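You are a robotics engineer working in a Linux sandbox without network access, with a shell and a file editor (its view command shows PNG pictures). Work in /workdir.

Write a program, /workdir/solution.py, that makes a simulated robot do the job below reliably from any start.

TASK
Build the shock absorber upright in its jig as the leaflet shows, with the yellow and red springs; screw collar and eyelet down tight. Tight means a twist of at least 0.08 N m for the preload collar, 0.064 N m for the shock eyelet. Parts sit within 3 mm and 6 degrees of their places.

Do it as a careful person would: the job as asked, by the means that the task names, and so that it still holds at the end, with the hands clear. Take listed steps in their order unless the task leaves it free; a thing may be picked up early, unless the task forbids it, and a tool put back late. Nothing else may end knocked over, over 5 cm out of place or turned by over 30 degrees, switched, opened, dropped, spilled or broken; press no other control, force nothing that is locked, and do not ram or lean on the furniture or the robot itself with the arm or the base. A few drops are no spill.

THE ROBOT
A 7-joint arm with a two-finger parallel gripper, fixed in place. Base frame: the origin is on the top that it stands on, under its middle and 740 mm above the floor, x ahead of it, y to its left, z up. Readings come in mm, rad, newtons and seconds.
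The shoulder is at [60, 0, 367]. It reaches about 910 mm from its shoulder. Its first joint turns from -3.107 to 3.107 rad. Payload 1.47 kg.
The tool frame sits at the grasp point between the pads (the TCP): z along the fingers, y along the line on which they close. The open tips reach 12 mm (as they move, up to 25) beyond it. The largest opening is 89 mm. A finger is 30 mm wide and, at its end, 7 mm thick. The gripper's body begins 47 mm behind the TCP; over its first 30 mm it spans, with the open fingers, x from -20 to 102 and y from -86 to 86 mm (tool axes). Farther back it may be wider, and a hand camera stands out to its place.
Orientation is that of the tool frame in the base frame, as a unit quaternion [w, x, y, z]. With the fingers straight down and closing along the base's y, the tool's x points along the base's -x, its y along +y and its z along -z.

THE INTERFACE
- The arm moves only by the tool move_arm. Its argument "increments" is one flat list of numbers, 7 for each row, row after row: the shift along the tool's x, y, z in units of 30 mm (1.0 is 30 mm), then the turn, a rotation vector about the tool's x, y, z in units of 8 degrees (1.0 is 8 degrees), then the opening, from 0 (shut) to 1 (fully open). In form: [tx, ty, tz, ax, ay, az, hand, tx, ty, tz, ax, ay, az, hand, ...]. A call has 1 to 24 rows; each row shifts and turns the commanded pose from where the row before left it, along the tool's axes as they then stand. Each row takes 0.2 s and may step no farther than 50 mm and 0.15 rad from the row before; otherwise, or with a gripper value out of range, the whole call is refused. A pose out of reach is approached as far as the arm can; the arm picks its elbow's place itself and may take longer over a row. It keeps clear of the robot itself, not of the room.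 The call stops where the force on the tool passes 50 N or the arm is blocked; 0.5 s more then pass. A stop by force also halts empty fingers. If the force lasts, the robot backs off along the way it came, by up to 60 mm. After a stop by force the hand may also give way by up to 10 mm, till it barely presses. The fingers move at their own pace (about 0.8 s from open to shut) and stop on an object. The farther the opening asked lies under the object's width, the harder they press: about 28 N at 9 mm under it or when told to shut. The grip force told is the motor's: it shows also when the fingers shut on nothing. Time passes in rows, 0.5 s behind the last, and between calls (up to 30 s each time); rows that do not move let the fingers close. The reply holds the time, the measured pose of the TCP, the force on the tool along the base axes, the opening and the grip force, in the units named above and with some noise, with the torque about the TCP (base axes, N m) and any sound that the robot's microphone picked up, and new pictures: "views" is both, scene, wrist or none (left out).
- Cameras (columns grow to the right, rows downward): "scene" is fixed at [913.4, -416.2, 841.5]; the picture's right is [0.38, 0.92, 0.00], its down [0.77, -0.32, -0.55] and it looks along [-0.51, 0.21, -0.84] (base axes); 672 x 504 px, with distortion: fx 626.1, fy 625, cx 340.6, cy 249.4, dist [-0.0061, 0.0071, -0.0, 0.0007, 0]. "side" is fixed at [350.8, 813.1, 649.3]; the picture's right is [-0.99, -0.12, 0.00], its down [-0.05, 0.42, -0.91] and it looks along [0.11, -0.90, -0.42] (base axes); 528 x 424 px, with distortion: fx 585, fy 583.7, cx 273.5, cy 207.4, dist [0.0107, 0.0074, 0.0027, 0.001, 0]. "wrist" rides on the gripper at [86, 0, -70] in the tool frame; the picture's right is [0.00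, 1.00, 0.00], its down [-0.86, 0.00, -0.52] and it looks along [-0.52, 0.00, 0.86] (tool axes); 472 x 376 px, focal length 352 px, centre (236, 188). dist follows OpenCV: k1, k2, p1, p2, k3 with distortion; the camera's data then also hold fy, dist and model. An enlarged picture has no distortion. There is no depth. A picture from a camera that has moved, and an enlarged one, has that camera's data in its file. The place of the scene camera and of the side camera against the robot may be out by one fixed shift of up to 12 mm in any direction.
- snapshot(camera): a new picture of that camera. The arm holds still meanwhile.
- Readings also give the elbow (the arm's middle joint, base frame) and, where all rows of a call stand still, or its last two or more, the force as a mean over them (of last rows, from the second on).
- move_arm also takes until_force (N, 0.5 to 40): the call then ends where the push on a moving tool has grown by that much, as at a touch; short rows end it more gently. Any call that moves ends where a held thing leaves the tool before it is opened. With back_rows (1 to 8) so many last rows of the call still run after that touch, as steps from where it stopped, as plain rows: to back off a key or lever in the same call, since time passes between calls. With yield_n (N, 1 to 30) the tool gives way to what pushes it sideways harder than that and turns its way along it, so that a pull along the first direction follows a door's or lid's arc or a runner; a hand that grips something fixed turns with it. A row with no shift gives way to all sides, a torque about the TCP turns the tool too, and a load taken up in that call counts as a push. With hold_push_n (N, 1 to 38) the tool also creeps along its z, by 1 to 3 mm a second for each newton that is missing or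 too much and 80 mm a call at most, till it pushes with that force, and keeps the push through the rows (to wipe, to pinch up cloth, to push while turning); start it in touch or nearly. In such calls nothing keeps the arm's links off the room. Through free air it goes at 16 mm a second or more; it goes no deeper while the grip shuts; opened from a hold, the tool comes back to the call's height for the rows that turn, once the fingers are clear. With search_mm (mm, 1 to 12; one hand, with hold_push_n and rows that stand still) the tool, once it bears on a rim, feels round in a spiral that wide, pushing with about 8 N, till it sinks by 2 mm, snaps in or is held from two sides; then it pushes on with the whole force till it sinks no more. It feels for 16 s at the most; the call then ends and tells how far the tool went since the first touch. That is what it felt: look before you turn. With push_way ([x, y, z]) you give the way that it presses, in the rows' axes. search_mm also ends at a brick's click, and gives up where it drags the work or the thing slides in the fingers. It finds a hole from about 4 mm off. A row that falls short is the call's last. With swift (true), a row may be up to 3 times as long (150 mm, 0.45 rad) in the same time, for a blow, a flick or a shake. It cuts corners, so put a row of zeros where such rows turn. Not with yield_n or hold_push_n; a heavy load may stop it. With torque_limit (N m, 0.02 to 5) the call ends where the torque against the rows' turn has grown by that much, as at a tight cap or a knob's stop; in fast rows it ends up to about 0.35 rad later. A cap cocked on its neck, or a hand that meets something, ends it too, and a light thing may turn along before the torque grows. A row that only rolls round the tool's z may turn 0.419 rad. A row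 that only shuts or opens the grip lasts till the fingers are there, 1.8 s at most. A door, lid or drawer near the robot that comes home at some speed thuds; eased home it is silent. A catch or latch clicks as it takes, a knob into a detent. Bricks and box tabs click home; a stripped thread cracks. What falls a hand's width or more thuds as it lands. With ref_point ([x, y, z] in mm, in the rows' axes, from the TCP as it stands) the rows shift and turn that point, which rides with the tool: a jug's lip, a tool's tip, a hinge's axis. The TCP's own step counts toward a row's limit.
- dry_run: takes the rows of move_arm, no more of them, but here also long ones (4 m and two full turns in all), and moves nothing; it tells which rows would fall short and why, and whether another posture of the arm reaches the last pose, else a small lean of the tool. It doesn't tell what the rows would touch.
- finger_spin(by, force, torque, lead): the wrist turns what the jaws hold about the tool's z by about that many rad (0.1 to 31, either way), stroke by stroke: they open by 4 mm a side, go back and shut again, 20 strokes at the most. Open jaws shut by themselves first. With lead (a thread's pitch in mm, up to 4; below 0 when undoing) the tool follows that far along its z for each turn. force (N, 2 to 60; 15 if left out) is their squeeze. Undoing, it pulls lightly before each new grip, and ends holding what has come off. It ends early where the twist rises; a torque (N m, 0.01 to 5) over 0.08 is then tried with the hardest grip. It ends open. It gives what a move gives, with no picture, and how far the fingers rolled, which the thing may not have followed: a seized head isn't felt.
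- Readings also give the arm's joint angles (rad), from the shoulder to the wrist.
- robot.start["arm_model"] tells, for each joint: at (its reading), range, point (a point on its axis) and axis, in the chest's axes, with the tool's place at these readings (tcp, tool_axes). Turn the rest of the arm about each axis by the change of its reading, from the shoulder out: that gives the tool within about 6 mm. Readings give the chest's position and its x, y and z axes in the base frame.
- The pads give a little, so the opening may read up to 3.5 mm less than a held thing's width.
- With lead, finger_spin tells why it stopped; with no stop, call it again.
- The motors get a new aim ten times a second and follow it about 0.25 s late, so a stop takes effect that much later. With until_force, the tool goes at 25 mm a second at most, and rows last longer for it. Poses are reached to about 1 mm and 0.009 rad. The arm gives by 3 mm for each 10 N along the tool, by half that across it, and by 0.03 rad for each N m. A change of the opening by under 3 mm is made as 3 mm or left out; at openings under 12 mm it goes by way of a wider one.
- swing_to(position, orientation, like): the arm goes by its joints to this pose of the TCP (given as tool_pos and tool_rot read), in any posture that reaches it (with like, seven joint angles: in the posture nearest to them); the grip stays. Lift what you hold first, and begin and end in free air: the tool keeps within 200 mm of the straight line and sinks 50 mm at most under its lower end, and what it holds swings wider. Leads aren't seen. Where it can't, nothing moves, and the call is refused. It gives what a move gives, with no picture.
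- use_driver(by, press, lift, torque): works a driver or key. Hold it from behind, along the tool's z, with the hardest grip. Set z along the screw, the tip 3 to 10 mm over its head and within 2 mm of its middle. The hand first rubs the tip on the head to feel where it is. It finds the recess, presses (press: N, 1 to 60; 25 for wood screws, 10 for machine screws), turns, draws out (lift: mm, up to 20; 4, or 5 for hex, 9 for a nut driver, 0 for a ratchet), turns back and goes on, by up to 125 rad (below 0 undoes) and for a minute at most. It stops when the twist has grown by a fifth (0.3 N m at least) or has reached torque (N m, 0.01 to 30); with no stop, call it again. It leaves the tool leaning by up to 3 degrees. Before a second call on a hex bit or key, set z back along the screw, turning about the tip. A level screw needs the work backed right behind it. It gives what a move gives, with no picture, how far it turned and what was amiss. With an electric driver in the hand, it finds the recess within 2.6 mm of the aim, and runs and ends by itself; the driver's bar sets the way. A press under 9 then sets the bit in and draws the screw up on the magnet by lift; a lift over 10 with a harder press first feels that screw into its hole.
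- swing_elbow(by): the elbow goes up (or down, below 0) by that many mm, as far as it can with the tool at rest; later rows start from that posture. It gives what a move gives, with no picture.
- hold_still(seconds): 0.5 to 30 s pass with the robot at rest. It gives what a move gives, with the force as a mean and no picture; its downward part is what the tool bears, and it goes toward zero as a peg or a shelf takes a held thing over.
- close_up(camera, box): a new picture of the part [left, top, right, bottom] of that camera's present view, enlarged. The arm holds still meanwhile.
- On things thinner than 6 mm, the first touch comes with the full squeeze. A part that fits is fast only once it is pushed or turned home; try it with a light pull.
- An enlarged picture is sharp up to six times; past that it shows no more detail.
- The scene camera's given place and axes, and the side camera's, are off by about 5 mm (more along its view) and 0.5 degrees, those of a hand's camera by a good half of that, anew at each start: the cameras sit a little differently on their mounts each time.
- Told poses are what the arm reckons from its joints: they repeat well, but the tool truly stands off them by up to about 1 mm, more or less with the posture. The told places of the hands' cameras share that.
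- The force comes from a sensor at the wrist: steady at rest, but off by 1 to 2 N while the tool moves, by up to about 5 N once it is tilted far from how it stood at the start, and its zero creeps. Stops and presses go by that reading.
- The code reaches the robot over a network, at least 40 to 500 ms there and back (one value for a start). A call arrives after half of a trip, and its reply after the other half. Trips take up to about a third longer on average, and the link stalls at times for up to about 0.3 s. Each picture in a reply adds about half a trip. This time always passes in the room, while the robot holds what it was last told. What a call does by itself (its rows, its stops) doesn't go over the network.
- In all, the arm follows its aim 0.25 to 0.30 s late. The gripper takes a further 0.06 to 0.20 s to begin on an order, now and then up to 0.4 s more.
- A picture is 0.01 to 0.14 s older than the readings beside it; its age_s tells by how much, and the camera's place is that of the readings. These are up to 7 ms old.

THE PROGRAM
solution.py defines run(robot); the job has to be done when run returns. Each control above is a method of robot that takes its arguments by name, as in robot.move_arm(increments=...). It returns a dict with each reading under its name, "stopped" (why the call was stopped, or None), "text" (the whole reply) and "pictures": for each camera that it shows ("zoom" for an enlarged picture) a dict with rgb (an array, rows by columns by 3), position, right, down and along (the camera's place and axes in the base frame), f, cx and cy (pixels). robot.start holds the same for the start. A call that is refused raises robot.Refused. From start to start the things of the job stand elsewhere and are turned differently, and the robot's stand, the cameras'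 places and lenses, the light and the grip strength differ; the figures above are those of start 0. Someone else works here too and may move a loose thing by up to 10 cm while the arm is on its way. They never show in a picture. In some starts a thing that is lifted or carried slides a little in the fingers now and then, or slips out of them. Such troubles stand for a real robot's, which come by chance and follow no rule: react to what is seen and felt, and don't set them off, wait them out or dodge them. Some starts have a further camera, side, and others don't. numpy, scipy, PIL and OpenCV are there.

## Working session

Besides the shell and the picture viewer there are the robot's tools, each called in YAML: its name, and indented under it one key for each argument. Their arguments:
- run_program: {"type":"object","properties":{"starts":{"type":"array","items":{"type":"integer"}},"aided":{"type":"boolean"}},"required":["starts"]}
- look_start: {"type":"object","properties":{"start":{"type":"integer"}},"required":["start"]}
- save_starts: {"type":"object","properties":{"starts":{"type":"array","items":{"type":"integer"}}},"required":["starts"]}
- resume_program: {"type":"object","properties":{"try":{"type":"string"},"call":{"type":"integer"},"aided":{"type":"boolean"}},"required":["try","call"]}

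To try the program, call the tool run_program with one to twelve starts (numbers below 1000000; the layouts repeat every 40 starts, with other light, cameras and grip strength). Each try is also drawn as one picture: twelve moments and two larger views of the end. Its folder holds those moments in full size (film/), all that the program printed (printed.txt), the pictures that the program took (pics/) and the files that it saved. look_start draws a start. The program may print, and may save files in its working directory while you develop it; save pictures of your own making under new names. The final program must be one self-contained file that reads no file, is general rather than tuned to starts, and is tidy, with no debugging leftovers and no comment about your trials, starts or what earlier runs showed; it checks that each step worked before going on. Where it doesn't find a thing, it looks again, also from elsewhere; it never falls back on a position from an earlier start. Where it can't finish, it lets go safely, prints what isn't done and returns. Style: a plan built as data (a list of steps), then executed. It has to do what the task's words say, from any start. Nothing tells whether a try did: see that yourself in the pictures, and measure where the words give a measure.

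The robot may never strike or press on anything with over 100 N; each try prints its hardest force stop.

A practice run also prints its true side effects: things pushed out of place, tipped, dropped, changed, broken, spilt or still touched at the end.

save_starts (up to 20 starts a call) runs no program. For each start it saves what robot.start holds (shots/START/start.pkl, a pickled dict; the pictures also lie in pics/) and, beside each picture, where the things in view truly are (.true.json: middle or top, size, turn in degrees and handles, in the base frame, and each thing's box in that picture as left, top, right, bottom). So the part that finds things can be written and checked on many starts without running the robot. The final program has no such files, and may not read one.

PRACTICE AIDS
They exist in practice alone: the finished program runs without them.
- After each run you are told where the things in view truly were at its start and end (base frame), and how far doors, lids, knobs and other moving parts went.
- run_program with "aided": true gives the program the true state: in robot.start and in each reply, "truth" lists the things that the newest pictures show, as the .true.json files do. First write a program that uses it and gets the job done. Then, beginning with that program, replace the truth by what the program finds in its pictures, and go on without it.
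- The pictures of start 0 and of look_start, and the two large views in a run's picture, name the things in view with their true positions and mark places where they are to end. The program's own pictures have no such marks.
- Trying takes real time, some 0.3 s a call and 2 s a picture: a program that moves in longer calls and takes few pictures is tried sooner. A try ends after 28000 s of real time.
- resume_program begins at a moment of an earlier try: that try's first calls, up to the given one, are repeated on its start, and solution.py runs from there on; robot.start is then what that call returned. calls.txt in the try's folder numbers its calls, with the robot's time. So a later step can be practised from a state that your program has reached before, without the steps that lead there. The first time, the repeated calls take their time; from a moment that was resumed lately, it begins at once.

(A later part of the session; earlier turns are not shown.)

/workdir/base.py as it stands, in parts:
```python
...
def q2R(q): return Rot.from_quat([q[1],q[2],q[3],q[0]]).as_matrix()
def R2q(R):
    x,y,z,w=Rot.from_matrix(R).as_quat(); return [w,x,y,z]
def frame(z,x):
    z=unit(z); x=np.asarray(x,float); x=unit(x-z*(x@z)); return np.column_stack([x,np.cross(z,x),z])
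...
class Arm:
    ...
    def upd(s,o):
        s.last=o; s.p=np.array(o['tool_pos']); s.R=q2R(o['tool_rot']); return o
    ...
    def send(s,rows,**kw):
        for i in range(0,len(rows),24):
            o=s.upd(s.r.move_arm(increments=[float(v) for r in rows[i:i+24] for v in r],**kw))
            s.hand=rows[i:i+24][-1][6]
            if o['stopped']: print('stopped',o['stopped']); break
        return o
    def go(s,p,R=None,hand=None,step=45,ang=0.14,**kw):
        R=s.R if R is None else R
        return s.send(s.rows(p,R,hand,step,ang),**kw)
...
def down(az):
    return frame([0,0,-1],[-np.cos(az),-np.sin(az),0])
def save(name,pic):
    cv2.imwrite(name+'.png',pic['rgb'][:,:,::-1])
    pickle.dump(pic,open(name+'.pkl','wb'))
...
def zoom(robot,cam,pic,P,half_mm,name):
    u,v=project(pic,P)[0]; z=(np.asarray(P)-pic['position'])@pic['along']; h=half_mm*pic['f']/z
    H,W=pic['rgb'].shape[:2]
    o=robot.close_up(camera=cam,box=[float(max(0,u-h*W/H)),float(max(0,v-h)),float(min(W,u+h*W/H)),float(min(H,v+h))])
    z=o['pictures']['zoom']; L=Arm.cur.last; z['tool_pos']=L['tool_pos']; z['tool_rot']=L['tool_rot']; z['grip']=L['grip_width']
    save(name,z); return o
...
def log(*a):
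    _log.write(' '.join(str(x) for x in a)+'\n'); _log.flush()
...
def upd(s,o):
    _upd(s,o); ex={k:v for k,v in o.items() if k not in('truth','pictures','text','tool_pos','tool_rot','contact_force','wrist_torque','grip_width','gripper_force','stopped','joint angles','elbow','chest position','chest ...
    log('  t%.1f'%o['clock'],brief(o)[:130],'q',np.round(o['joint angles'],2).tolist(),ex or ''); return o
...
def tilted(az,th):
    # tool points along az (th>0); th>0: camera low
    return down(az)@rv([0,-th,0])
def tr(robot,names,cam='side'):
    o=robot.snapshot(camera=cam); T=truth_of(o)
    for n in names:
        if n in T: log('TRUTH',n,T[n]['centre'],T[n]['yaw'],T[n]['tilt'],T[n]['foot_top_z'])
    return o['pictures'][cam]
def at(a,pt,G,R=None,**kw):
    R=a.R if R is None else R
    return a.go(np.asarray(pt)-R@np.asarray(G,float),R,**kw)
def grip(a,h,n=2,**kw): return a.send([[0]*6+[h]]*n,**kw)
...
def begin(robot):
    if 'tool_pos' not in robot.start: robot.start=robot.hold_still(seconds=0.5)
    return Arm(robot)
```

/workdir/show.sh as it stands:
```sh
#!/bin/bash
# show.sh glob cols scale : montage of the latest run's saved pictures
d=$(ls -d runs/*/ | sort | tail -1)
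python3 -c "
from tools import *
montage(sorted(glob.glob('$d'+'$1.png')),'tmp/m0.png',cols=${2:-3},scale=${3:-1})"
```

```bash
cd /workdir; d=$(ls -d runs/*/ | sort | tail -1); cat $d/log.txt | grep -E "MEAS|TRUTH" | sed 's/TRUTH//' | paste - - - | cut -c1-220
```

```text
MEAS az -29.84 Tz 0.103 sd 0.011 Tax 0.110 [-1.3 -0.1 -0.5]	 preload collar [450.0, 125.0, 67.0] 45.0 0 [60.0, 73.0]	 shock jig [450.0, 125.0, 28.0] 180.0 0 [8.0, 48.0]
MEAS az -31.07 Tz 0.182 sd 0.013 Tax 0.185 [-1.2  0.3 -0.6]	 preload collar [450.0, 125.0, 67.0] 44.0 0 [60.0, 73.0]	 shock jig [450.0, 125.0, 28.0] 180.0 0 [8.0, 48.0]
MEAS az -32.42 Tz 0.165 sd 0.015 Tax 0.168 [-1.3  0.4 -0.9]	 preload collar [450.0, 125.0, 67.0] 43.0 0 [60.0, 73.0]	 shock jig [450.0, 125.0, 28.0] 180.0 0 [8.0, 48.0]
MEAS az -34.00 Tz 0.149 sd 0.015 Tax 0.151 [-1.   0.4 -0.9]	 preload collar [450.0, 125.0, 67.0] 41.0 0 [60.0, 73.0]	 shock jig [450.0, 125.0, 28.0] 180.0 0 [8.0, 48.0]
MEAS az -35.35 Tz 0.158 sd 0.019 Tax 0.159 [-0.9  0.5 -0.8]	 preload collar [450.0, 125.0, 67.0] 40.0 0 [60.0, 73.0]	 shock jig [450.0, 125.0, 28.0] 180.0 0 [8.0, 48.0]
MEAS az -36.93 Tz 0.159 sd 0.018 Tax 0.161 [-0.7  0.3 -0.6]	 preload collar [450.0, 125.0, 67.0] 38.0 0 [60.0, 73.0]	 shock jig [450.0, 125.0, 28.0] 179.0 0 [8.0, 48.0]
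MEAS az -38.28 Tz 0.192 sd 0.012 Tax 0.199 [-0.8 -0.2 -0.7]	 preload collar [450.0, 125.0, 67.0] 37.0 0 [60.0, 73.0]	 shock jig [450.0, 125.0, 28.0] 179.0 0 [8.0, 48.0]
MEAS az -39.94 Tz 0.181 sd 0.020 Tax 0.187 [-0.6 -0.3 -0.7]	 preload collar [450.0, 125.0, 67.0] 35.0 0 [60.0, 73.0]	 shock jig [450.0, 125.0, 28.0] 179.0 0 [8.0, 48.0]
MEAS az -41.29 Tz 0.147 sd 0.011 Tax 0.147 [-0.2  0.1 -0.4]	 preload collar [450.0, 125.0, 67.0] 34.0 0 [60.0, 73.0]	 shock jig [450.0, 125.0, 28.0] 179.0 0 [8.0, 48.0]
MEAS az -42.66 Tz 0.157 sd 0.016 Tax 0.158 [-0.4  0.2 -0.3]	 preload collar [450.0, 125.0, 67.0] 33.0 0 [60.0, 73.0]	 shock jig [450.0, 125.0, 28.0] 179.0 0 [8.0, 48.0]
MEAS az -44.11 Tz 0.225 sd 0.016 Tax 0.230 [-0.5 -0.2 -0.5]	 preload collar [450.0, 125.0, 67.0] 31.0 0 [60.0, 73.0]	 shock jig [450.0, 125.0, 28.0] 179.0 0 [8.0, 48.0]
MEAS az -45.34 Tz 0.415 sd 0.033 Tax 0.423 [-0.6 -0.5 -0.5]	 preload collar [450.0, 125.0, 67.0] 30.0 0 [60.0, 73.0]	 shock jig [450.0, 125.0, 28.0] 178.0 0 [8.0, 48.0]
MEAS az -46.54 Tz 0.395 sd 0.039 Tax 0.378 [ 1.2  1.  -0.5]	 preload collar [450.0, 125.0, 67.0] 29.0 0 [60.0, 73.0]	 shock jig [450.0, 125.0, 28.0] 177.0 0 [8.0, 48.0]
MEAS az -47.82 Tz 0.375 sd 0.061 Tax 0.360 [-1.   3.2 -0.5]	 preload collar [450.0, 125.0, 67.0] 28.0 0 [60.0, 73.0]	 shock jig [450.0, 125.0, 28.0] 175.0 0 [8.0, 48.0]
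MEAS az -49.34 Tz 0.344 sd 0.032 Tax 0.327 [-0.9  3.4 -0.5]	 preload collar [450.0, 124.0, 67.0] 26.0 0 [60.0, 73.0]	 shock jig [450.0, 124.0, 28.0] 174.0 0 [8.0, 48.0]
MEAS az -50.08 Tz 0.065 sd 0.013 Tax 0.062 [-0.4  0.8  0.1]	 preload collar [450.0, 124.0, 67.0] 27.0 0 [60.0, 73.0]	 shock jig [450.0, 124.0, 28.0] 174.0 0 [8.0, 48.0]
```

```bash
cd /workdir; cat base.py > solution.py; cat >> solution.py <<'EOF'
def run(robot):
    a=begin(robot); a.hand=0
    J=np.array([450,125,0.])
    grip(a,0.6); a.go(a.p-a.R[:,2]*70); a.go(a.p+[0,0,150])
    for n,c,zs,th,G,az in [('short spring',[630,13,30],91,33,[0,0,15],180),('spring coupler',[428,284,15],107.5,33,[-7,0,23.5],135),('long red spring',[266,299,65],168,33,[0,0,15],180),('spring cup',[308,32,15],184,0,[0,0,18.5],135)]:
        c=np.array(c,float); G=np.array(G,float)
        R=tilted(np.radians(az),-np.radians(th)); log(n)
        a.upd(robot.swing_to(position=list(map(float,c+[0,0,270]-R@G)),orientation=R2q(R)))
        at(a,c+[0,0,60],G,R,hand=0.62); at(a,c,G,R,until_force=5); grip(a,0)
        G=a.R.T@(c-a.p); log('G',G); R=a.R
        at(a,[c[0],c[1],275],G,R)
        at(a,J+[0,0,275],G,R); at(a,J+[0,0,zs+30],G,R,step=15); at(a,J+[0,0,zs+30],G,R); tr(robot,[n])
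        at(a,J+[0,0,zs-4],G,R,until_force=6); grip(a,0,3)
        tr(robot,[n])
        grip(a,0.62)
        S=tr(robot,[n,'shock body']); zoom(robot,'side',S,J+[0,0,zs-10],45,'p_'+n.replace(' ','_'))
        a.go([a.p[0],a.p[1],290])
EOF
```

```text
(no output)
```

resume_program:
  try: "010_start7"
  call: 136
  aided: true

```text
start 7: the program ran to its end; ended at 321 s after 67 calls; force stops 0; side effects: none; picture: runs/012_start7/film.png
truly, at the start (base frame, mm): shock body middle [628.0, 236.0, 26.0], turned -90.0 degrees; short spring middle [630.0, 13.0, 26.0], turned -22.0 degrees; spring coupler middle [428.0, 284.0, 15.0], turned 99.0 degrees; long red spring middle [266.0, 299.0, 43.0], turned -175.0 degrees; spring cup middle [308.0, 32.0, 15.0], turned 102.0 degrees; preload collar middle [546.0, 100.0, 15.0], turned 36.0 degrees; shock eyelet middle [272.0, 213.0, 14.0], turned 49.0 degrees; shock kit board middle [450.0, 160.0, 12.0], turned 180.0 degrees; long green spring middle [240.0, 100.0, 43.0], turned 180.0 degrees; shock jig middle [450.0, 125.0, 28.0], turned 180.0 degrees
truly, at the end (base frame, mm): shock body middle [450.0, 126.0, 115.0], turned 175.0 degrees; short spring middle [450.0, 126.0, 87.0], turned -22.0 degrees; spring coupler middle [450.0, 126.0, 107.0], turned 98.0 degrees; long red spring middle [450.0, 125.0, 145.0], turned -175.0 degrees; spring cup middle [451.0, 126.0, 182.0], turned 102.0 degrees; preload collar middle [450.0, 126.0, 67.0], turned 31.0 degrees; shock eyelet middle [272.0, 213.0, 14.0], turned 49.0 degrees; shock jig middle [450.0, 125.0, 28.0], turned 175.0 degrees; shock kit board middle [450.0, 160.0, 12.0], turned 180.0 degrees; long green spring middle [240.0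, 100.0, 43.0], turned 180.0 degrees; shock leaflet middle [371.0, -166.0, 133.0], turned 173.0 degrees
stopped stopped in row 1: the force on the tool changed by as much as was asked; the commanded pose now lies on the row's line, as far along as the tool got
stopped stopped in row 1: the force on the tool changed by as much as was asked; the commanded pose now lies on the row's line, as far along as the tool got
stopped stopped in row 1: the force on the tool changed by as much as was asked; the commanded pose now lies on the row's line, as far along as the tool got
stopped stopped in row 1: the force on the tool changed by as much as was asked; the commanded pose now lies on the row's line, as far along as the tool got
```

```bash
cd /workdir; d=$(ls -d runs/*/ | sort | tail -1); cat $d/log.txt | grep -E "mean|TRUTH|stopped|^[a-zG]" | cut -c1-200 | sed 's/stop None//; s/q \[.*\] {/{/'; tail -1 $d/calls.txt; ./show.sh 'p_*' 4 0.8
```

```text
  t230.8 p [442.4, 132.2, 75.8] F [-0.5, 0.9, -0.6] T [-0.12, -0.1, 0.01] w 53.6 g 0.0  {'mean force': [-0.9, 0.58, -0.58]}
short spring
  t241.2 p [621.5, 13.1, 42.6] F [-1.4, 0.5, -0.7] T [-0.04, -0.22, 0.0] w 36.1 g 28.2  {'mean force': [-1.52, 0.46, -0.68]}
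G [ 0.20109727  0.02203247 15.19799574]
TRUTH short spring [449.0, 124.0, 116.0] -22.0 1 [98.0, 134.0]
  t250.7 p [441.7, 125.4, 104.7] F [-1.5, 0.2, -0.1] T [-0.02, -0.22, 0.03] w 35.7 g 28.1 stop stopped in row 1: the force on the tool chan q [0.35, 0.24, -0.05, 2.53, -2.4, 0.24, 2.68] 
  t251.9 p [441.6, 125.4, 104.7] F [-0.6, 0.3, -0.8] T [-0.02, -0.2, 0.03] w 35.7 g 27.5  {'mean force': [-0.92, 0.48, -0.71]}
TRUTH short spring [449.0, 125.0, 87.0] -22.0 0 [69.0, 104.0]
  t253.4 p [441.6, 125.4, 104.6] F [-0.8, 0.5, -0.8] T [-0.05, -0.17, 0.0] w 54.7 g 0.1  {'mean force': [-1.04, 0.43, -0.92]}
TRUTH short spring [449.0, 125.0, 87.0] -22.0 0 [69.0, 104.0]
TRUTH shock body [450.0, 125.0, 115.0] 175.0 0 [27.0, 203.0]
spring coupler
  t264.6 p [422.5, 289.9, 38.2] F [-0.3, 0.0, -0.5] T [-0.02, -0.06, 0.05] w 37.6 g 27.8  {'mean force': [-0.3, 0.2, -0.52]}
G [-5.85055325  0.41601056 23.85158196]
TRUTH spring coupler [450.0, 126.0, 138.0] 99.0 0 [131.0, 145.0]
  t273.7 p [444.7, 131.0, 130.0] F [-0.9, 0.0, 0.2] T [-0.07, -0.09, 0.04] w 37.6 g 27.5 stop stopped in row 1: the force on the tool chang q [0.61, 0.2, -0.11, 2.52, -1.16, 0.58, 2.34] 
  t274.9 p [444.7, 131.0, 130.0] F [-0.5, 0.1, -0.5] T [-0.08, -0.11, 0.04] w 37.6 g 28.0  {'mean force': [-0.59, 0.02, -0.29]}
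TRUTH spring coupler [450.0, 126.0, 107.0] 99.0 0 [100.0, 114.0]
  t276.4 p [444.6, 131.0, 129.9] F [-0.5, 0.6, -0.1] T [-0.07, -0.07, 0.02] w 55.5 g 0.1  {'mean force': [-0.47, 0.32, -0.29]}
TRUTH spring coupler [450.0, 126.0, 107.0] 98.0 0 [100.0, 114.0]
TRUTH shock body [450.0, 126.0, 115.0] 175.0 0 [27.0, 203.0]
long red spring
  t286.8 p [257.9, 298.8, 77.8] F [-1.2, 0.5, -0.2] T [-0.06, -0.19, -0.01] w 36.1 g 27.6  {'mean force': [-1.11, 0.68, -0.23]}
G [-0.24339438 -0.14985819 15.14623061]
TRUTH long red spring [451.0, 125.0, 177.0] -175.0 0 [142.0, 212.0]
  t296.8 p [442.9, 124.5, 179.8] F [-1.7, 0.0, 0.6] T [-0.03, -0.22, 0.02] w 36.1 g 27.8 stop stopped in row 1: the force on the tool chang q [0.36, -0.03, -0.15, 2.64, -1.93, 0.12, 2.1] 
  t298.0 p [442.0, 124.4, 179.6] F [-1.2, 0.6, 0.1] T [-0.04, -0.16, 0.0] w 36.1 g 27.3  {'mean force': [-1.17, 0.56, 0.0]}
TRUTH long red spring [450.0, 125.0, 145.0] -175.0 0 [110.0, 180.0]
  t299.4 p [442.0, 124.4, 179.6] F [-1.2, 0.6, -0.2] T [-0.05, -0.16, -0.01] w 54.7 g 0.1  {'mean force': [-1.17, 0.53, -0.19]}
TRUTH long red spring [450.0, 125.0, 145.0] -175.0 0 [110.0, 180.0]
TRUTH shock body [450.0, 126.0, 115.0] 175.0 0 [27.0, 203.0]
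spring cup
  t309.2 p [308.5, 32.3, 33.4] F [0.4, 0.3, 0.4] T [-0.06, 0.06, 0.01] w 37.6 g 27.9  {'mean force': [0.47, 0.14, 0.39]}
G [-0.17935417  0.66236716 18.39644264]
TRUTH spring cup [450.0, 126.0, 214.0] 101.0 2 [206.0, 222.0]
  t317.3 p [450.5, 125.2, 200.5] F [0.3, -0.3, 1.0] T [0.01, 0.1, 0.0] w 37.6 g 28.0 stop stopped in row 1: the force on the tool changed b q [0.31, 0.0, -0.0, 2.44, -0.0, 0.7, 1.1] 
  t318.5 p [450.6, 125.2, 200.5] F [0.3, 0.1, 0.7] T [-0.04, 0.08, 0.0] w 37.6 g 28.0  {'mean force': [0.41, -0.05, 0.8]}
TRUTH spring cup [451.0, 125.0, 183.0] 101.0 1 [175.0, 190.0]
  t319.9 p [451.3, 125.7, 200.6] F [0.4, 0.1, 0.2] T [-0.01, 0.06, 0.0] w 54.7 g 0.0  {'mean force': [0.46, 0.04, 0.42]}
TRUTH spring cup [451.0, 126.0, 182.0] 102.0 0 [175.0, 189.0]
TRUTH shock body [450.0, 126.0, 115.0] 175.0 0 [27.0, 203.0]
203 321.1 s move_arm
```

View /workdir/tmp/m0.png

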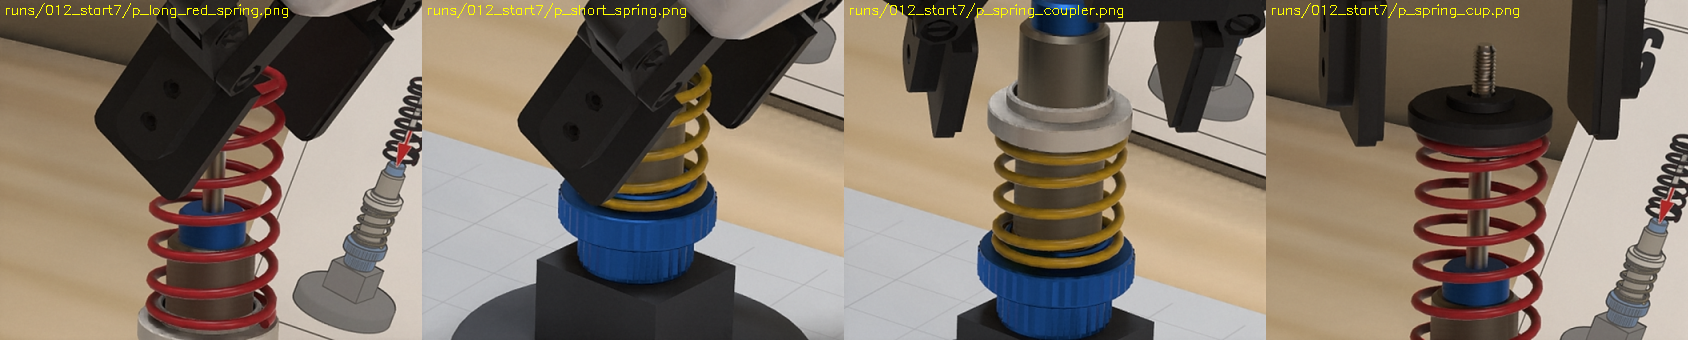

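```bash
cd /workdir; cat base.py > solution.py; cat >> solution.py <<'EOF'
def run(robot):
    a=begin(robot)
    J=np.array([450.3,125.7,0.])
    y=np.radians(-41); ax=np.array([np.cos(y)*np.cos(0.07),np.sin(y)*np.cos(0.07),-np.sin(0.07)])
    h=np.array([272,213,14.])+8*ax
    R=tilted(y,-np.radians(40)); log(R[:,2],ax)
    G=np.array([-10,0,24.])
    a.upd(robot.swing_to(position=list(map(float,h+[0,0,270]-R@G)),orientation=R2q(R)))
    at(a,h+[0,0,60],G,R,hand=0.45)
    o=robot.snapshot(camera='wrist'); zoom(robot,'wrist',o['pictures']['wrist'],h-8*ax,24,'p0')
    at(a,h,G,R,until_force=5); grip(a,0)
    G=a.R.T@(h-a.p); A=a.R.T@ax; log('G',G,A)
    at(a,[h[0],h[1],290],G,R)
    o=robot.snapshot(camera='wrist'); zoom(robot,'wrist',o['pictures']['wrist'],a.p+a.R@(G-8*A),24,'p1')
    B=frame(A,[1,0,0]); R2=frame([0,0,1],[0.7,-0.7,0])@B.T; log(R2)
    a.upd(robot.swing_to(position=list(map(float,J+[0,0,290]-R2@G)),orientation=R2q(R2)))
    at(a,J+[0,0,203+26.5+6],G,R2); at(a,J+[0,0,203+26.5+6],G,R2)
    o=robot.snapshot(camera='wrist'); save('p2',o['pictures']['wrist'])
    S=tr(robot,['shock eyelet','shock body']); zoom(robot,'side',S,J+[0,0,210],40,'p3')
    at(a,J+[0,0,203+26.5-16],G,R2,until_force=4); grip(a,0,3)
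    S=tr(robot,['shock eyelet','shock body']); zoom(robot,'side',S,J+[0,0,210],40,'p4')
    grip(a,0.45)
    a.go(a.p+[0,0,80])
    S=tr(robot,['shock eyelet','shock body']); zoom(robot,'side',S,J+[0,0,210],40,'p5')
EOF
```

```text
(no output)
```

resume_program:
  try: "012_start7"
  call: 203
  aided: true

```text
start 7: the program ran to its end; ended at 346 s after 23 calls; force stops 0; side effects: none; picture: runs/013_start7/film.png
truly, at the start (base frame, mm): shock body middle [628.0, 236.0, 26.0], turned -90.0 degrees; short spring middle [630.0, 13.0, 26.0], turned -22.0 degrees; spring coupler middle [428.0, 284.0, 15.0], turned 99.0 degrees; long red spring middle [266.0, 299.0, 43.0], turned -175.0 degrees; spring cup middle [308.0, 32.0, 15.0], turned 102.0 degrees; preload collar middle [546.0, 100.0, 15.0], turned 36.0 degrees; shock eyelet middle [272.0, 213.0, 14.0], turned 49.0 degrees; shock kit board middle [450.0, 160.0, 12.0], turned 180.0 degrees; long green spring middle [240.0, 100.0, 43.0], turned 180.0 degrees; shock jig middle [450.0, 125.0, 28.0], turned 180.0 degrees
truly, at the end (base frame, mm): shock body middle [450.0, 125.0, 115.0], turned 175.0 degrees; short spring middle [450.0, 126.0, 87.0], turned -22.0 degrees; spring coupler middle [450.0, 126.0, 107.0], turned 98.0 degrees; long red spring middle [450.0, 125.0, 145.0], turned -175.0 degrees; spring cup middle [451.0, 126.0, 182.0], turned 102.0 degrees; preload collar middle [450.0, 125.0, 67.0], turned 31.0 degrees; shock eyelet middle [450.0, 125.0, 212.0], turned -134.0 degrees; shock jig middle [450.0, 125.0, 28.0], turned 175.0 degrees; shock kit board middle [450.0, 160.0, 12.0], turned 180.0 degrees; long green spring middle [240.0, 100.0, 43.0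], turned 180.0 degrees; shock leaflet middle [371.0, -166.0, 133.0], turned 173.0 degrees
stopped stopped in row 1: the force on the tool changed by as much as was asked; the commanded pose now lies on the row's line, as far along as the tool got
```

```bash
cd /workdir; d=$(ls -d runs/*/ | sort | tail -1); cat $d/log.txt | grep -E "mean|TRUTH|stopped|^[a-zG]" | cut -c1-200 | sed 's/stop None//; s/q \[.*\] {/{/'; tail -1 $d/calls.txt; ./show.sh 'p?' 3 1
```

```text
  t331.8 p [283.6, 203.7, 37.5] F [1.7, 0.2, 1.6] T [-0.14, 0.08, 0.1] w 21.3 g 28.0  {'mean force': [1.53, 0.21, 1.5]}
G [-10.27960152  -0.58006125  22.8139928 ] [-0.80696977 -0.00383728 -0.59058029]
TRUTH shock eyelet [450.0, 125.0, 226.0] -134.0 1 [208.0, 245.0]
TRUTH shock body [450.0, 126.0, 115.0] 175.0 0 [27.0, 203.0]
  t341.7 p [466.5, 108.1, 226.0] F [1.8, 0.4, 2.2] T [-0.17, 0.06, 0.16] w 20.9 g 27.7 stop stopped in row 1: the force on the tool changed q [0.14, 0.52, -0.25, 1.79, 0.65, 1.68, 0.44] 
  t342.9 p [466.9, 107.1, 226.1] F [1.6, 1.1, 2.4] T [-0.15, 0.04, 0.17] w 20.9 g 28.1  {'mean force': [1.72, 0.88, 2.11]}
TRUTH shock eyelet [450.0, 124.0, 212.0] -134.0 0 [194.0, 231.0]
TRUTH shock body [450.0, 125.0, 115.0] 175.0 0 [27.0, 203.0]
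  t344.5 p [466.9, 107.1, 226.1] F [1.9, 0.6, 1.8] T [-0.21, 0.02, 0.19] w 39.5 g 0.1  {'mean force': [1.92, 0.6, 1.79]}
TRUTH shock eyelet [450.0, 125.0, 212.0] -134.0 0 [194.0, 231.0]
TRUTH shock body [450.0, 125.0, 115.0] 175.0 0 [27.0, 203.0]
226 345.6 s close_up
```

View /workdir/tmp/m0.png

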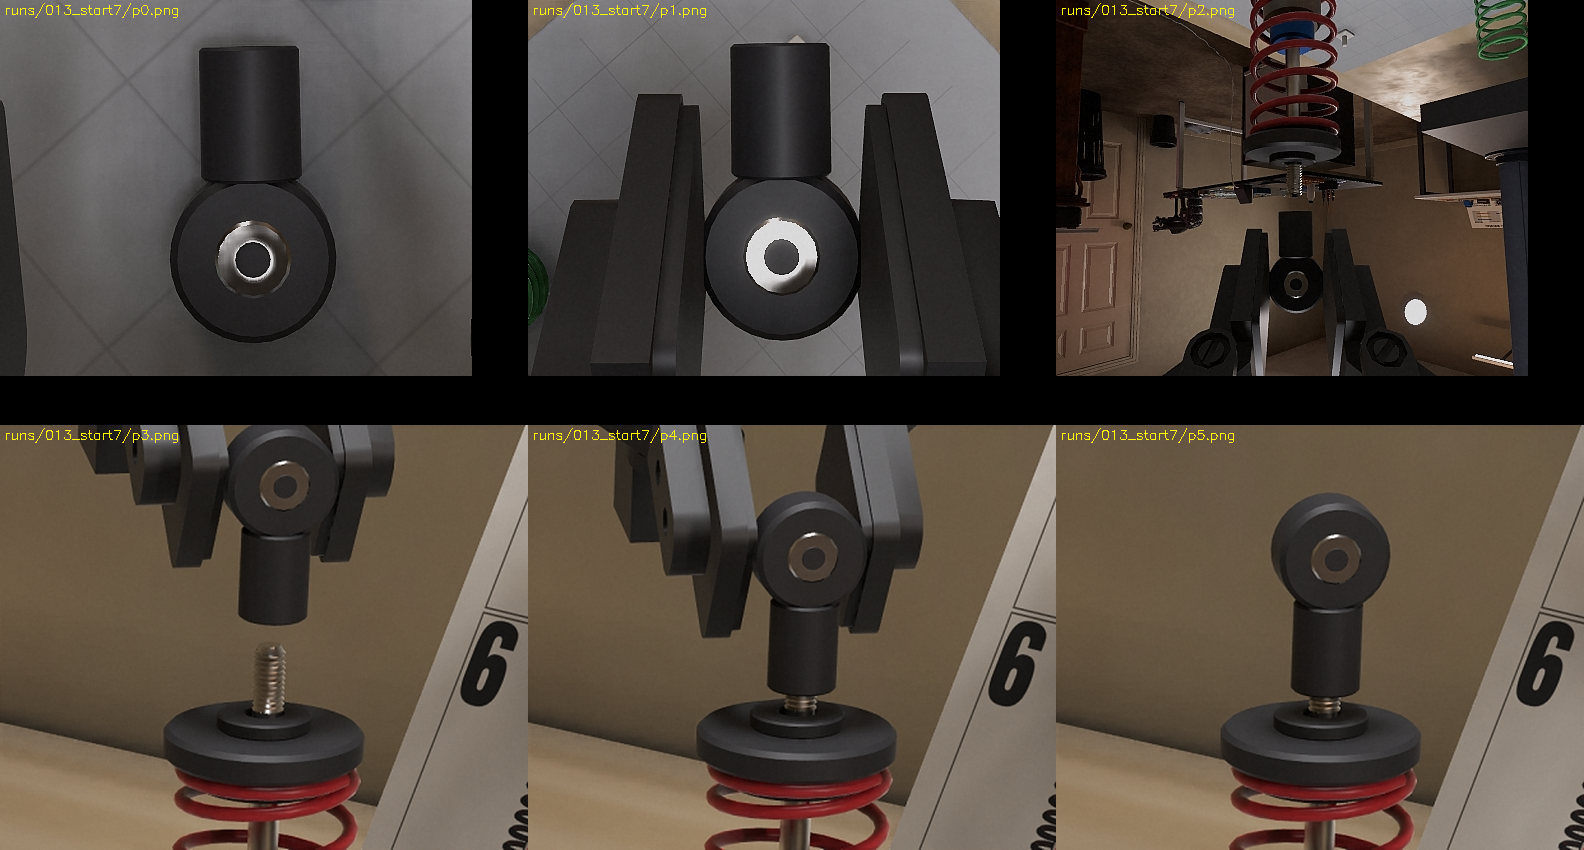

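```bash
cd /workdir; cat base.py > solution.py; cat >> solution.py <<'EOF'
def run(robot):
    a=begin(robot)
    J=np.array([450.2,125.2,0.])
    R=down(np.radians(46))   # closing across the flat faces
    a.upd(robot.swing_to(position=list(map(float,J+[0,0,300])),orientation=R2q(R)))
    G=np.array([0,0,15.])
    at(a,J+[0,0,250],G,R,hand=0.4); at(a,J+[0,0,220.5],G,R,until_force=4); grip(a,0)
    S=tr(robot,['shock eyelet','shock body']); zoom(robot,'side',S,J+[0,0,210],40,'p0')
    for k in range(4):
        o=a.upd(robot.finger_spin(by=12,force=15,torque=0.08,lead=1.0)); log(o['text'].split('\n')[-1])
        S=tr(robot,['shock eyelet','shock body','shock jig']); zoom(robot,'side',S,J+[0,0,210],40,'p%d'%(k+1))
EOF
```

```text
(no output)
```

resume_program:
  try: "013_start7"
  call: 226
  aided: true

```text
start 7: the program ran to its end; ended at 553 s after 18 calls; force stops 0; side effects: none; picture: runs/014_start7/film.png
truly, at the start (base frame, mm): shock body middle [628.0, 236.0, 26.0], turned -90.0 degrees; short spring middle [630.0, 13.0, 26.0], turned -22.0 degrees; spring coupler middle [428.0, 284.0, 15.0], turned 99.0 degrees; long red spring middle [266.0, 299.0, 43.0], turned -175.0 degrees; spring cup middle [308.0, 32.0, 15.0], turned 102.0 degrees; preload collar middle [546.0, 100.0, 15.0], turned 36.0 degrees; shock eyelet middle [272.0, 213.0, 14.0], turned 49.0 degrees; shock kit board middle [450.0, 160.0, 12.0], turned 180.0 degrees; long green spring middle [240.0, 100.0, 43.0], turned 180.0 degrees; shock jig middle [450.0, 125.0, 28.0], turned 180.0 degrees
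truly, at the end (base frame, mm): shock body middle [450.0, 126.0, 115.0], turned 174.0 degrees; short spring middle [449.0, 126.0, 87.0], turned -24.0 degrees; spring coupler middle [449.0, 125.0, 107.0], turned 97.0 degrees; long red spring middle [449.0, 125.0, 145.0], turned -177.0 degrees; spring cup middle [449.0, 126.0, 182.0], turned 101.0 degrees; preload collar middle [450.0, 126.0, 67.0], turned 30.0 degrees; shock eyelet middle [450.0, 126.0, 212.0], turned 18.0 degrees; shock jig middle [450.0, 125.0, 28.0], turned 175.0 degrees; shock kit board middle [450.0, 160.0, 12.0], turned 180.0 degrees; long green spring middle [240.0, 100.0, 43.0], turned 180.0 degrees; shock leaflet middle [371.0, -166.0, 133.0], turned 173.0 degrees
```

```bash
cd /workdir; d=$(ls -d runs/*/ | sort | tail -1); cat $d/log.txt | cut -c1-500 | sed 's/stop None//'; tail -1 $d/calls.txt; ./show.sh 'p?' 5 0.6
```

```text
  t348.5 p [450.1, 124.8, 300.1] F [0.4, 0.0, 0.1] T [0.0, 0.06, 0.01] w 39.5 g 0.1  q [-0.78, -0.34, 1.02, 2.3, 0.34, 1.05, 2.38] 
  t349.8 p [450.1, 126.0, 264.7] F [0.1, 0.2, -0.1] T [-0.04, 0.01, 0.0] w 35.7 g 0.1  q [-0.82, -0.26, 1.1, 2.35, 0.29, 0.94, 2.43] 
  t351.6 p [450.4, 125.0, 235.9] F [0.6, 0.1, 0.2] T [-0.02, 0.08, 0.01] w 35.7 g 0.0  q [-0.87, -0.17, 1.17, 2.39, 0.21, 0.83, 2.48] 
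  t353.0 p [450.4, 125.0, 235.9] F [0.3, 0.0, 0.1] T [-0.01, 0.03, 0.01] w 9.9 g 27.8  q [-0.87, -0.17, 1.17, 2.4, 0.21, 0.83, 2.48] {'mean force': [0.56, 0.17, 0.24]}
TRUTH shock eyelet [451.0, 125.0, 212.0] -134.0 0 [194.0, 231.0]
TRUTH shock body [450.0, 125.0, 115.0] 175.0 0 [27.0, 203.0]
  t401.6 p [448.7, 127.1, 235.1] F [0.4, 0.4, 0.4] T [-0.06, 0.05, 0.01] w 16.0 g 0.0  q [-0.64, -0.1, 0.96, 2.39, 0.1, 0.83, 2.02] {'mean force': [0.53, 0.13, 0.21], 'fingers rolled': 12.008, 'strokes': 5}
strokes: 5
TRUTH shock eyelet [450.0, 125.0, 212.0] -102.0 0 [194.0, 231.0]
TRUTH shock body [450.0, 125.0, 115.0] 172.0 0 [27.0, 203.0]
TRUTH shock jig [450.0, 125.0, 28.0] 175.0 0 [8.0, 48.0]
  t450.3 p [449.7, 129.0, 234.8] F [0.6, -0.1, 0.1] T [0.02, 0.08, 0.0] w 16.0 g 0.1  q [-0.13, -0.06, 0.45, 2.38, 0.02, 0.83, 1.11] {'mean force': [0.72, -0.12, 0.07], 'fingers rolled': 12.008, 'strokes': 5}
strokes: 5
TRUTH shock eyelet [450.0, 125.0, 212.0] -47.0 0 [194.0, 231.0]
TRUTH shock body [450.0, 125.0, 115.0] 173.0 0 [27.0, 203.0]
TRUTH shock jig [450.0, 125.0, 28.0] 175.0 0 [8.0, 48.0]
  t500.9 p [450.3, 129.4, 235.1] F [0.9, 0.2, 0.3] T [-0.04, 0.14, 0.0] w 16.0 g 0.1  q [0.06, -0.05, 0.26, 2.37, 0.01, 0.84, 0.55] {'mean force': [0.78, 0.04, 0.43], 'fingers rolled': 12.008, 'strokes': 6}
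strokes: 6
TRUTH shock eyelet [450.0, 126.0, 212.0] -14.0 0 [194.0, 231.0]
TRUTH shock body [450.0, 126.0, 115.0] 173.0 0 [27.0, 203.0]
TRUTH shock jig [450.0, 125.0, 28.0] 175.0 0 [8.0, 48.0]
  t552.8 p [450.4, 129.6, 235.2] F [0.9, 0.3, 0.3] T [-0.05, 0.15, 0.0] w 16.0 g 0.0  q [0.13, -0.04, 0.19, 2.37, 0.0, 0.85, -0.0] {'mean force': [0.94, 0.23, 0.24], 'fingers rolled': 12.008, 'strokes': 6}
strokes: 6
TRUTH shock eyelet [450.0, 126.0, 212.0] 18.0 0 [194.0, 231.0]
TRUTH shock body [450.0, 126.0, 115.0] 174.0 0 [27.0, 203.0]
TRUTH shock jig [450.0, 125.0, 28.0] 175.0 0 [8.0, 48.0]
244 552.9 s close_up
```

View /workdir/tmp/m0.png

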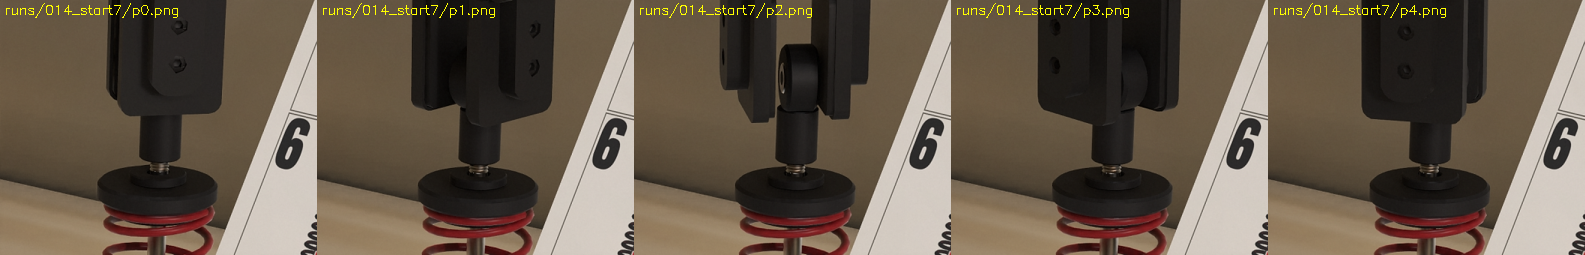

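```bash
cd /workdir; cat base.py > solution.py; cat >> solution.py <<'EOF'
def run(robot):
    a=begin(robot)
    J=np.array([450.2,125.2,0.])
    R=down(np.radians(46+180))   # closing across the flat faces
    a.upd(robot.swing_to(position=list(map(float,J+[0,0,300])),orientation=R2q(R),like=[0.3,0,0,2.4,0,0.8,-0.5]))
    G=np.array([0,0,15.]); z=220.5
    at(a,J+[0,0,250],G,R,hand=0.4); at(a,J+[0,0,z],G,R,until_force=4)
    for k in range(14):
        grip(a,0,2)
        n=24
        o=a.send([[0,0,0.5/n/30,0,0,180/n/8,0]]*n,torque_limit=0.09); z-=0.5
        grip(a,0,2)
        S=tr(robot,['shock eyelet','shock body','shock jig'])
        if o['stopped']: break
        grip(a,0.38,1)
        a.send([[0,0,0,0,0,-180/8/8,0.38]]*8)
        at(a,J+[0,0,z],G,R)
    zoom(robot,'side',S,J+[0,0,210],40,'p0')
EOF
```

```text
(no output)
```

resume_program:
  try: "013_start7"
  call: 226
  aided: true

```text
start 7: the program ran to its end; ended at 478 s after 71 calls; force stops 0; side effects: shock eyelet is still touched; picture: runs/015_start7/film.png
truly, at the start (base frame, mm): shock body middle [628.0, 236.0, 26.0], turned -90.0 degrees; short spring middle [630.0, 13.0, 26.0], turned -22.0 degrees; spring coupler middle [428.0, 284.0, 15.0], turned 99.0 degrees; long red spring middle [266.0, 299.0, 43.0], turned -175.0 degrees; spring cup middle [308.0, 32.0, 15.0], turned 102.0 degrees; preload collar middle [546.0, 100.0, 15.0], turned 36.0 degrees; shock eyelet middle [272.0, 213.0, 14.0], turned 49.0 degrees; shock kit board middle [450.0, 160.0, 12.0], turned 180.0 degrees; long green spring middle [240.0, 100.0, 43.0], turned 180.0 degrees; shock jig middle [450.0, 125.0, 28.0], turned 180.0 degrees
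truly, at the end (base frame, mm): shock body middle [450.0, 125.0, 115.0], turned 173.0 degrees; short spring middle [450.0, 126.0, 87.0], turned -24.0 degrees; spring coupler middle [450.0, 125.0, 107.0], turned 96.0 degrees; long red spring middle [450.0, 125.0, 145.0], turned -178.0 degrees; spring cup middle [450.0, 125.0, 182.0], turned 100.0 degrees; preload collar middle [450.0, 125.0, 67.0], turned 29.0 degrees; shock eyelet middle [450.0, 125.0, 208.0], turned -63.0 degrees; shock jig middle [450.0, 125.0, 28.0], turned 175.0 degrees; shock kit board middle [450.0, 160.0, 12.0], turned 180.0 degrees; long green spring middle [240.0, 100.0, 43.0], turned 180.0 degrees; shock leaflet middle [371.0, -166.0, 133.0], turned 173.0 degrees
stopped stopped in row 15: the torque grew by the amount asked; the commanded pose is now the measured one
```

```bash
cd /workdir; d=$(ls -d runs/*/ | sort | tail -1); cat $d/log.txt | grep -E "g 2|TRUTH|stopped" | grep -v "TRUTH shock jig"| cut -c1-170 | sed 's/stop None//; s/q \[.*//' | paste - - - - - | cut -c1-400; tail -8 $d/calls.txt
```

```text
  t352.1 p [449.7, 125.0, 235.5] F [0.4, 0.3, 0.0] T [-0.06, 0.07, 0.01] w 9.9 g 27.8  	  t357.5 p [449.5, 125.0, 235.3] F [-1.0, -0.9, -0.1] T [-0.22, 0.26, 0.03] w 9.9 g 27.8  	  t359.3 p [450.0, 125.0, 235.5] F [-0.7, 0.0, -0.2] T [-0.18, 0.35, 0.02] w 9.9 g 28.3  	TRUTH shock eyelet [450.0, 124.0, 212.0] 46.0 0 [194.0, 231.0]	TRUTH shock body [450.0, 125.0, 115.0] 172.0 0 [27.0, 203.0]
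  t365.8 p [450.7, 124.9, 234.8] F [0.6, 0.3, 0.4] T [-0.05, 0.06, 0.0] w 9.9 g 27.4  	  t372.0 p [450.3, 125.4, 234.7] F [-0.8, -0.2, -0.2] T [-0.13, 0.33, 0.01] w 9.9 g 27.6  	  t373.0 p [450.3, 125.4, 234.7] F [-0.7, -0.1, 0.1] T [-0.16, 0.31, 0.02] w 9.9 g 28.1  	TRUTH shock eyelet [451.0, 125.0, 212.0] -134.0 0 [193.0, 230.0]	TRUTH shock body [450.0, 125.0, 115.0] 172.0 0 [27.0, 203.0]
  t379.5 p [450.5, 125.2, 234.6] F [0.6, 0.8, 0.5] T [-0.1, 0.09, 0.01] w 9.9 g 28.0  	  t385.7 p [450.3, 125.6, 235.4] F [-0.9, -0.5, 0.1] T [-0.06, 0.27, 0.01] w 9.9 g 27.9  	  t386.7 p [450.3, 125.6, 235.4] F [-0.6, -0.4, 0.3] T [-0.09, 0.3, 0.01] w 9.9 g 28.4  	TRUTH shock eyelet [451.0, 125.0, 212.0] 46.0 0 [193.0, 231.0]	TRUTH shock body [450.0, 125.0, 116.0] 172.0 0 [28.0, 204.0]
  t393.1 p [449.6, 124.0, 233.9] F [0.6, 0.3, -0.1] T [-0.07, 0.06, 0.0] w 9.9 g 28.1  	  t399.4 p [449.4, 124.4, 233.6] F [0.1, 1.3, -0.2] T [0.14, 0.1, 0.02] w 9.9 g 27.4  	  t400.4 p [449.4, 124.4, 233.7] F [0.6, 1.0, -0.1] T [0.17, 0.17, 0.02] w 9.9 g 27.8  	TRUTH shock eyelet [449.0, 124.0, 211.0] -134.0 1 [192.0, 229.0]	TRUTH shock body [450.0, 125.0, 115.0] 172.0 1 [27.0, 203.0]
  t407.2 p [450.6, 125.9, 232.9] F [0.4, 0.4, 0.2] T [-0.01, 0.09, 0.0] w 9.9 g 28.1  	  t413.4 p [450.4, 125.4, 233.8] F [-0.8, -0.3, 0.1] T [-0.13, 0.35, 0.02] w 9.9 g 27.3  	  t414.4 p [450.3, 125.4, 233.8] F [-0.5, -0.3, 0.0] T [-0.13, 0.32, 0.02] w 9.9 g 28.3  	TRUTH shock eyelet [451.0, 126.0, 211.0] 46.0 0 [193.0, 230.0]	TRUTH shock body [451.0, 126.0, 116.0] 172.0 0 [28.0, 204.0]
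  t420.9 p [449.3, 125.1, 233.1] F [0.4, 0.3, 0.2] T [0.0, 0.09, 0.02] w 9.9 g 27.6  	  t426.3 p [448.9, 125.1, 232.8] F [-0.3, 0.1, 0.5] T [-0.14, 0.3, 0.02] w 9.9 g 28.2  	  t427.3 p [448.9, 125.1, 232.8] F [-0.2, 0.1, 0.5] T [-0.13, 0.3, 0.0] w 9.9 g 28.0  	TRUTH shock eyelet [449.0, 125.0, 209.0] -135.0 0 [191.0, 228.0]	TRUTH shock body [450.0, 125.0, 115.0] 172.0 0 [27.0, 203.0]
  t433.2 p [449.9, 125.2, 232.1] F [0.7, 0.1, 0.2] T [0.01, 0.13, 0.0] w 9.9 g 27.7  	  t438.6 p [450.2, 124.7, 231.6] F [-0.7, -0.4, -0.1] T [-0.06, 0.31, 0.0] w 9.9 g 27.5  	  t439.6 p [450.1, 124.8, 231.6] F [-0.6, -0.5, -0.2] T [-0.04, 0.27, 0.0] w 9.9 g 27.9  	TRUTH shock eyelet [450.0, 125.0, 209.0] 46.0 0 [190.0, 227.0]	TRUTH shock body [450.0, 125.0, 115.0] 172.0 0 [27.0, 203.0]
  t445.4 p [449.4, 124.3, 231.7] F [0.9, 0.1, 0.0] T [-0.02, 0.1, 0.0] w 9.9 g 27.8  	  t451.6 p [449.4, 124.6, 232.1] F [0.8, 0.3, 0.6] T [-0.02, 0.12, 0.0] w 9.9 g 27.6  	  t452.6 p [449.3, 124.6, 232.2] F [0.7, 0.6, 0.6] T [-0.07, 0.12, 0.0] w 9.9 g 27.9  	TRUTH shock eyelet [449.0, 124.0, 209.0] -134.0 1 [191.0, 228.0]	TRUTH shock body [450.0, 125.0, 116.0] 172.0 1 [28.0, 204.0]
  t459.3 p [450.6, 125.5, 231.6] F [0.4, -0.2, 0.5] T [0.02, 0.05, 0.0] w 9.9 g 28.4  	  t464.7 p [450.1, 125.4, 231.2] F [-0.3, -0.5, 0.7] T [-0.04, 0.3, 0.0] w 9.9 g 27.8  	  t465.7 p [450.1, 125.5, 231.2] F [-0.3, -0.4, 0.5] T [-0.09, 0.3, 0.0] w 9.9 g 27.9  	TRUTH shock eyelet [451.0, 126.0, 208.0] 45.0 0 [189.0, 226.0]	TRUTH shock body [451.0, 125.0, 115.0] 172.0 0 [27.0, 203.0]
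  t471.6 p [450.1, 125.4, 230.6] F [0.5, 0.2, 0.0] T [-0.04, 0.08, 0.01] w 9.9 g 27.9  	  t476.7 p [449.7, 125.1, 230.4] F [0.0, 0.5, 0.2] T [-0.1, 0.05, 0.0] w 9.9 g 27.9 stop stopped in row 15: the torque grew by the amount a 	  t477.7 p [449.7, 125.1, 230.4] F [0.3, 0.6, 0.0] T [-0.11, 0.11, 0.01] w 9.9 g 28.0  	TRUTH shock eyelet [450.0, 125.0, 208.0] -63.0 0 [189.0, 226.0]	TRUTH shock body [4
290 467.0 s move_arm
291 469.2 s move_arm
292 470.0 s move_arm
293 471.6 s move_arm
294 476.7 s move_arm
295 477.7 s move_arm
296 477.7 s snapshot
297 477.8 s close_up
```

```bash
cd /workdir; cat base.py > solution.py; cat >> solution.py <<'EOF'
def run(robot):
    a=begin(robot); a.hand=0
    J=np.array([450,125,0.])
    def meas(n=4):
        T=[];F=[]
        for i in range(n):
            o=robot.move_arm(increments=[0]*7); T.append(o['wrist_torque']); F.append(o['contact_force'])
        T=np.array(T);F=np.array(F); R=q2R(o['tool_rot']); p=np.array(o['tool_pos'])
        log('MEAS az %.2f Tz %.3f sd %.3f'%(np.degrees(np.arctan2(R[1,0],R[0,0])),T[:,2].mean(),T[:,2].std()),F.mean(0).round(1))
        tr(robot,['shock eyelet','shock body','shock jig'])
    meas()
    for k in range(16):
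        a.send([[0,0,0,0,0,0.8/8,0]]); meas()
    grip(a,0.4); meas()
EOF
```

```text
(no output)
```

resume_program:
  try: "015_start7"
  call: 295
  aided: true

```text
start 7: the program ran to its end; ended at 551 s after 107 calls; force stops 0; side effects: shock eyelet is still touched; picture: runs/016_start7/film.png
truly, at the start (base frame, mm): shock body middle [628.0, 236.0, 26.0], turned -90.0 degrees; short spring middle [630.0, 13.0, 26.0], turned -22.0 degrees; spring coupler middle [428.0, 284.0, 15.0], turned 99.0 degrees; long red spring middle [266.0, 299.0, 43.0], turned -175.0 degrees; spring cup middle [308.0, 32.0, 15.0], turned 102.0 degrees; preload collar middle [546.0, 100.0, 15.0], turned 36.0 degrees; shock eyelet middle [272.0, 213.0, 14.0], turned 49.0 degrees; shock kit board middle [450.0, 160.0, 12.0], turned 180.0 degrees; long green spring middle [240.0, 100.0, 43.0], turned 180.0 degrees; shock jig middle [450.0, 125.0, 28.0], turned 180.0 degrees
truly, at the end (base frame, mm): shock body middle [450.0, 125.0, 115.0], turned 171.0 degrees; short spring middle [450.0, 126.0, 87.0], turned -26.0 degrees; spring coupler middle [450.0, 126.0, 107.0], turned 93.0 degrees; long red spring middle [450.0, 125.0, 145.0], turned 179.0 degrees; spring cup middle [450.0, 126.0, 182.0], turned 96.0 degrees; preload collar middle [450.0, 125.0, 67.0], turned 28.0 degrees; shock eyelet middle [450.0, 125.0, 208.0], turned -75.0 degrees; shock jig middle [450.0, 125.0, 28.0], turned 174.0 degrees; shock kit board middle [450.0, 160.0, 12.0], turned 180.0 degrees; long green spring middle [240.0, 100.0, 43.0], turned 180.0 degrees; shock leaflet middle [371.0, -166.0, 133.0], turned 173.0 degrees
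```

```bash
cd /workdir; d=$(ls -d runs/*/ | sort | tail -1); cat $d/log.txt | grep -E "MEAS|TRUTH" | sed 's/TRUTH shock//; s/\.0//g' | paste - - - - | cut -c1-220; grep -v -E "MEAS|TRUTH" $d/log.txt | grep -o "{.*" | grep -v "mean force" | head
```

```text
MEAS az -62.58 Tz 010 sd 000 [0.2 0.2 0.3]	 eyelet [450, 125, 208] -63 0 [189, 226]	 body [450, 125, 115] 173 0 [27, 203]	 jig [450, 125, 28] 175 0 [8, 48]
MEAS az -639 Tz 007 sd 004 [0.7 0.3 0.4]	 eyelet [450, 125, 208] -64 0 [189, 226]	 body [450, 125, 115] 172 0 [27, 203]	 jig [450, 125, 28] 175 0 [8, 48]
MEAS az -64.11 Tz 030 sd 000 [0.6 0.4 0.2]	 eyelet [450, 125, 208] -64 0 [189, 226]	 body [450, 125, 115] 172 0 [27, 203]	 jig [450, 125, 28] 175 0 [8, 48]
MEAS az -64.68 Tz 040 sd 000 [0.5 0.4 0.2]	 eyelet [450, 125, 208] -65 0 [189, 226]	 body [450, 125, 115] 172 0 [27, 203]	 jig [450, 125, 28] 175 0 [8, 48]
MEAS az -65.60 Tz 035 sd 005 [1.  0.4 0.2]	 eyelet [450, 125, 208] -66 0 [189, 226]	 body [450, 125, 115] 172 0 [27, 203]	 jig [450, 125, 28] 175 0 [8, 48]
MEAS az -66.17 Tz 043 sd 004 [0.9 0.2 0.4]	 eyelet [450, 125, 208] -67 0 [189, 226]	 body [450, 125, 115] 171 0 [27, 203]	 jig [450, 125, 28] 174 0 [8, 48]
MEAS az -67.32 Tz 035 sd 005 [0.6 0.4 0.3]	 eyelet [450, 125, 208] -68 0 [189, 226]	 body [450, 125, 115] 171 0 [27, 203]	 jig [450, 125, 28] 174 0 [8, 48]
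MEAS az -67.82 Tz 030 sd 007 [0.6 0.3 0.2]	 eyelet [450, 125, 208] -68 0 [189, 226]	 body [450, 125, 115] 171 0 [27, 203]	 jig [450, 125, 28] 174 0 [8, 48]
MEAS az -68.65 Tz 033 sd 004 [ 0.8 -0.   0.2]	 eyelet [450, 125, 208] -69 0 [189, 226]	 body [450, 125, 115] 171 0 [27, 203]	 jig [450, 125, 28] 174 0 [8, 48]
MEAS az -69.64 Tz 043 sd 004 [0.9 0.1 0.6]	 eyelet [450, 125, 208] -70 0 [189, 226]	 body [450, 125, 115] 171 0 [27, 203]	 jig [450, 125, 28] 174 0 [8, 48]
MEAS az -705 Tz 035 sd 005 [0.6 0.2 0.4]	 eyelet [450, 125, 208] -70 0 [189, 226]	 body [450, 125, 115] 171 0 [27, 203]	 jig [450, 125, 28] 174 0 [8, 48]
MEAS az -714 Tz 043 sd 004 [0.9 0.1 0.2]	 eyelet [450, 125, 208] -71 0 [189, 226]	 body [450, 125, 115] 171 0 [27, 203]	 jig [450, 125, 28] 174 0 [8, 48]
MEAS az -722 Tz 033 sd 004 [0.7 0.2 0.1]	 eyelet [450, 125, 208] -72 0 [189, 226]	 body [450, 125, 115] 171 0 [27, 203]	 jig [450, 125, 28] 174 0 [8, 48]
MEAS az -72.59 Tz 043 sd 004 [0.8 0.1 0.2]	 eyelet [450, 125, 208] -73 0 [189, 226]	 body [450, 125, 115] 171 0 [27, 203]	 jig [450, 125, 28] 174 0 [8, 48]
MEAS az -73.74 Tz 035 sd 005 [0.6 0.1 0.3]	 eyelet [450, 125, 208] -74 0 [189, 226]	 body [450, 125, 115] 171 0 [27, 203]	 jig [450, 125, 28] 174 0 [8, 48]
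MEAS az -74.15 Tz 037 sd 004 [0.6 0.1 0.4]	 eyelet [450, 125, 208] -75 0 [189, 226]	 body [450, 125, 115] 171 0 [27, 203]	 jig [450, 125, 28] 174 0 [8, 48]
MEAS az -755 Tz 045 sd 005 [0.7 0.  0.6]	 eyelet [450, 125, 208] -75 0 [189, 226]	 body [450, 125, 115] 171 0 [27, 203]	 jig [450, 125, 28] 174 0 [8, 48]
MEAS az -755 Tz 015 sd 005 [ 0.7 -0.   0.5]	 eyelet [450, 125, 208] -75 0 [189, 226]	 body [450, 125, 115] 171 0 [27, 203]	 jig [450, 125, 28] 174 0 [8, 48]
```

```bash
cd /workdir; python3 - <<'EOF'
s=open('solution.py').read()
s=s[:s.index("    meas()\n    for")]+'''    a.send([[0,0,0,0,0,3/8,0]]*20); meas()
    for k in range(22):
        a.send([[0,0,0,0,0,1/8,0]]); meas(3)
'''
open('solution.py','w').write(s)
EOF
```

```text
(no output)
```

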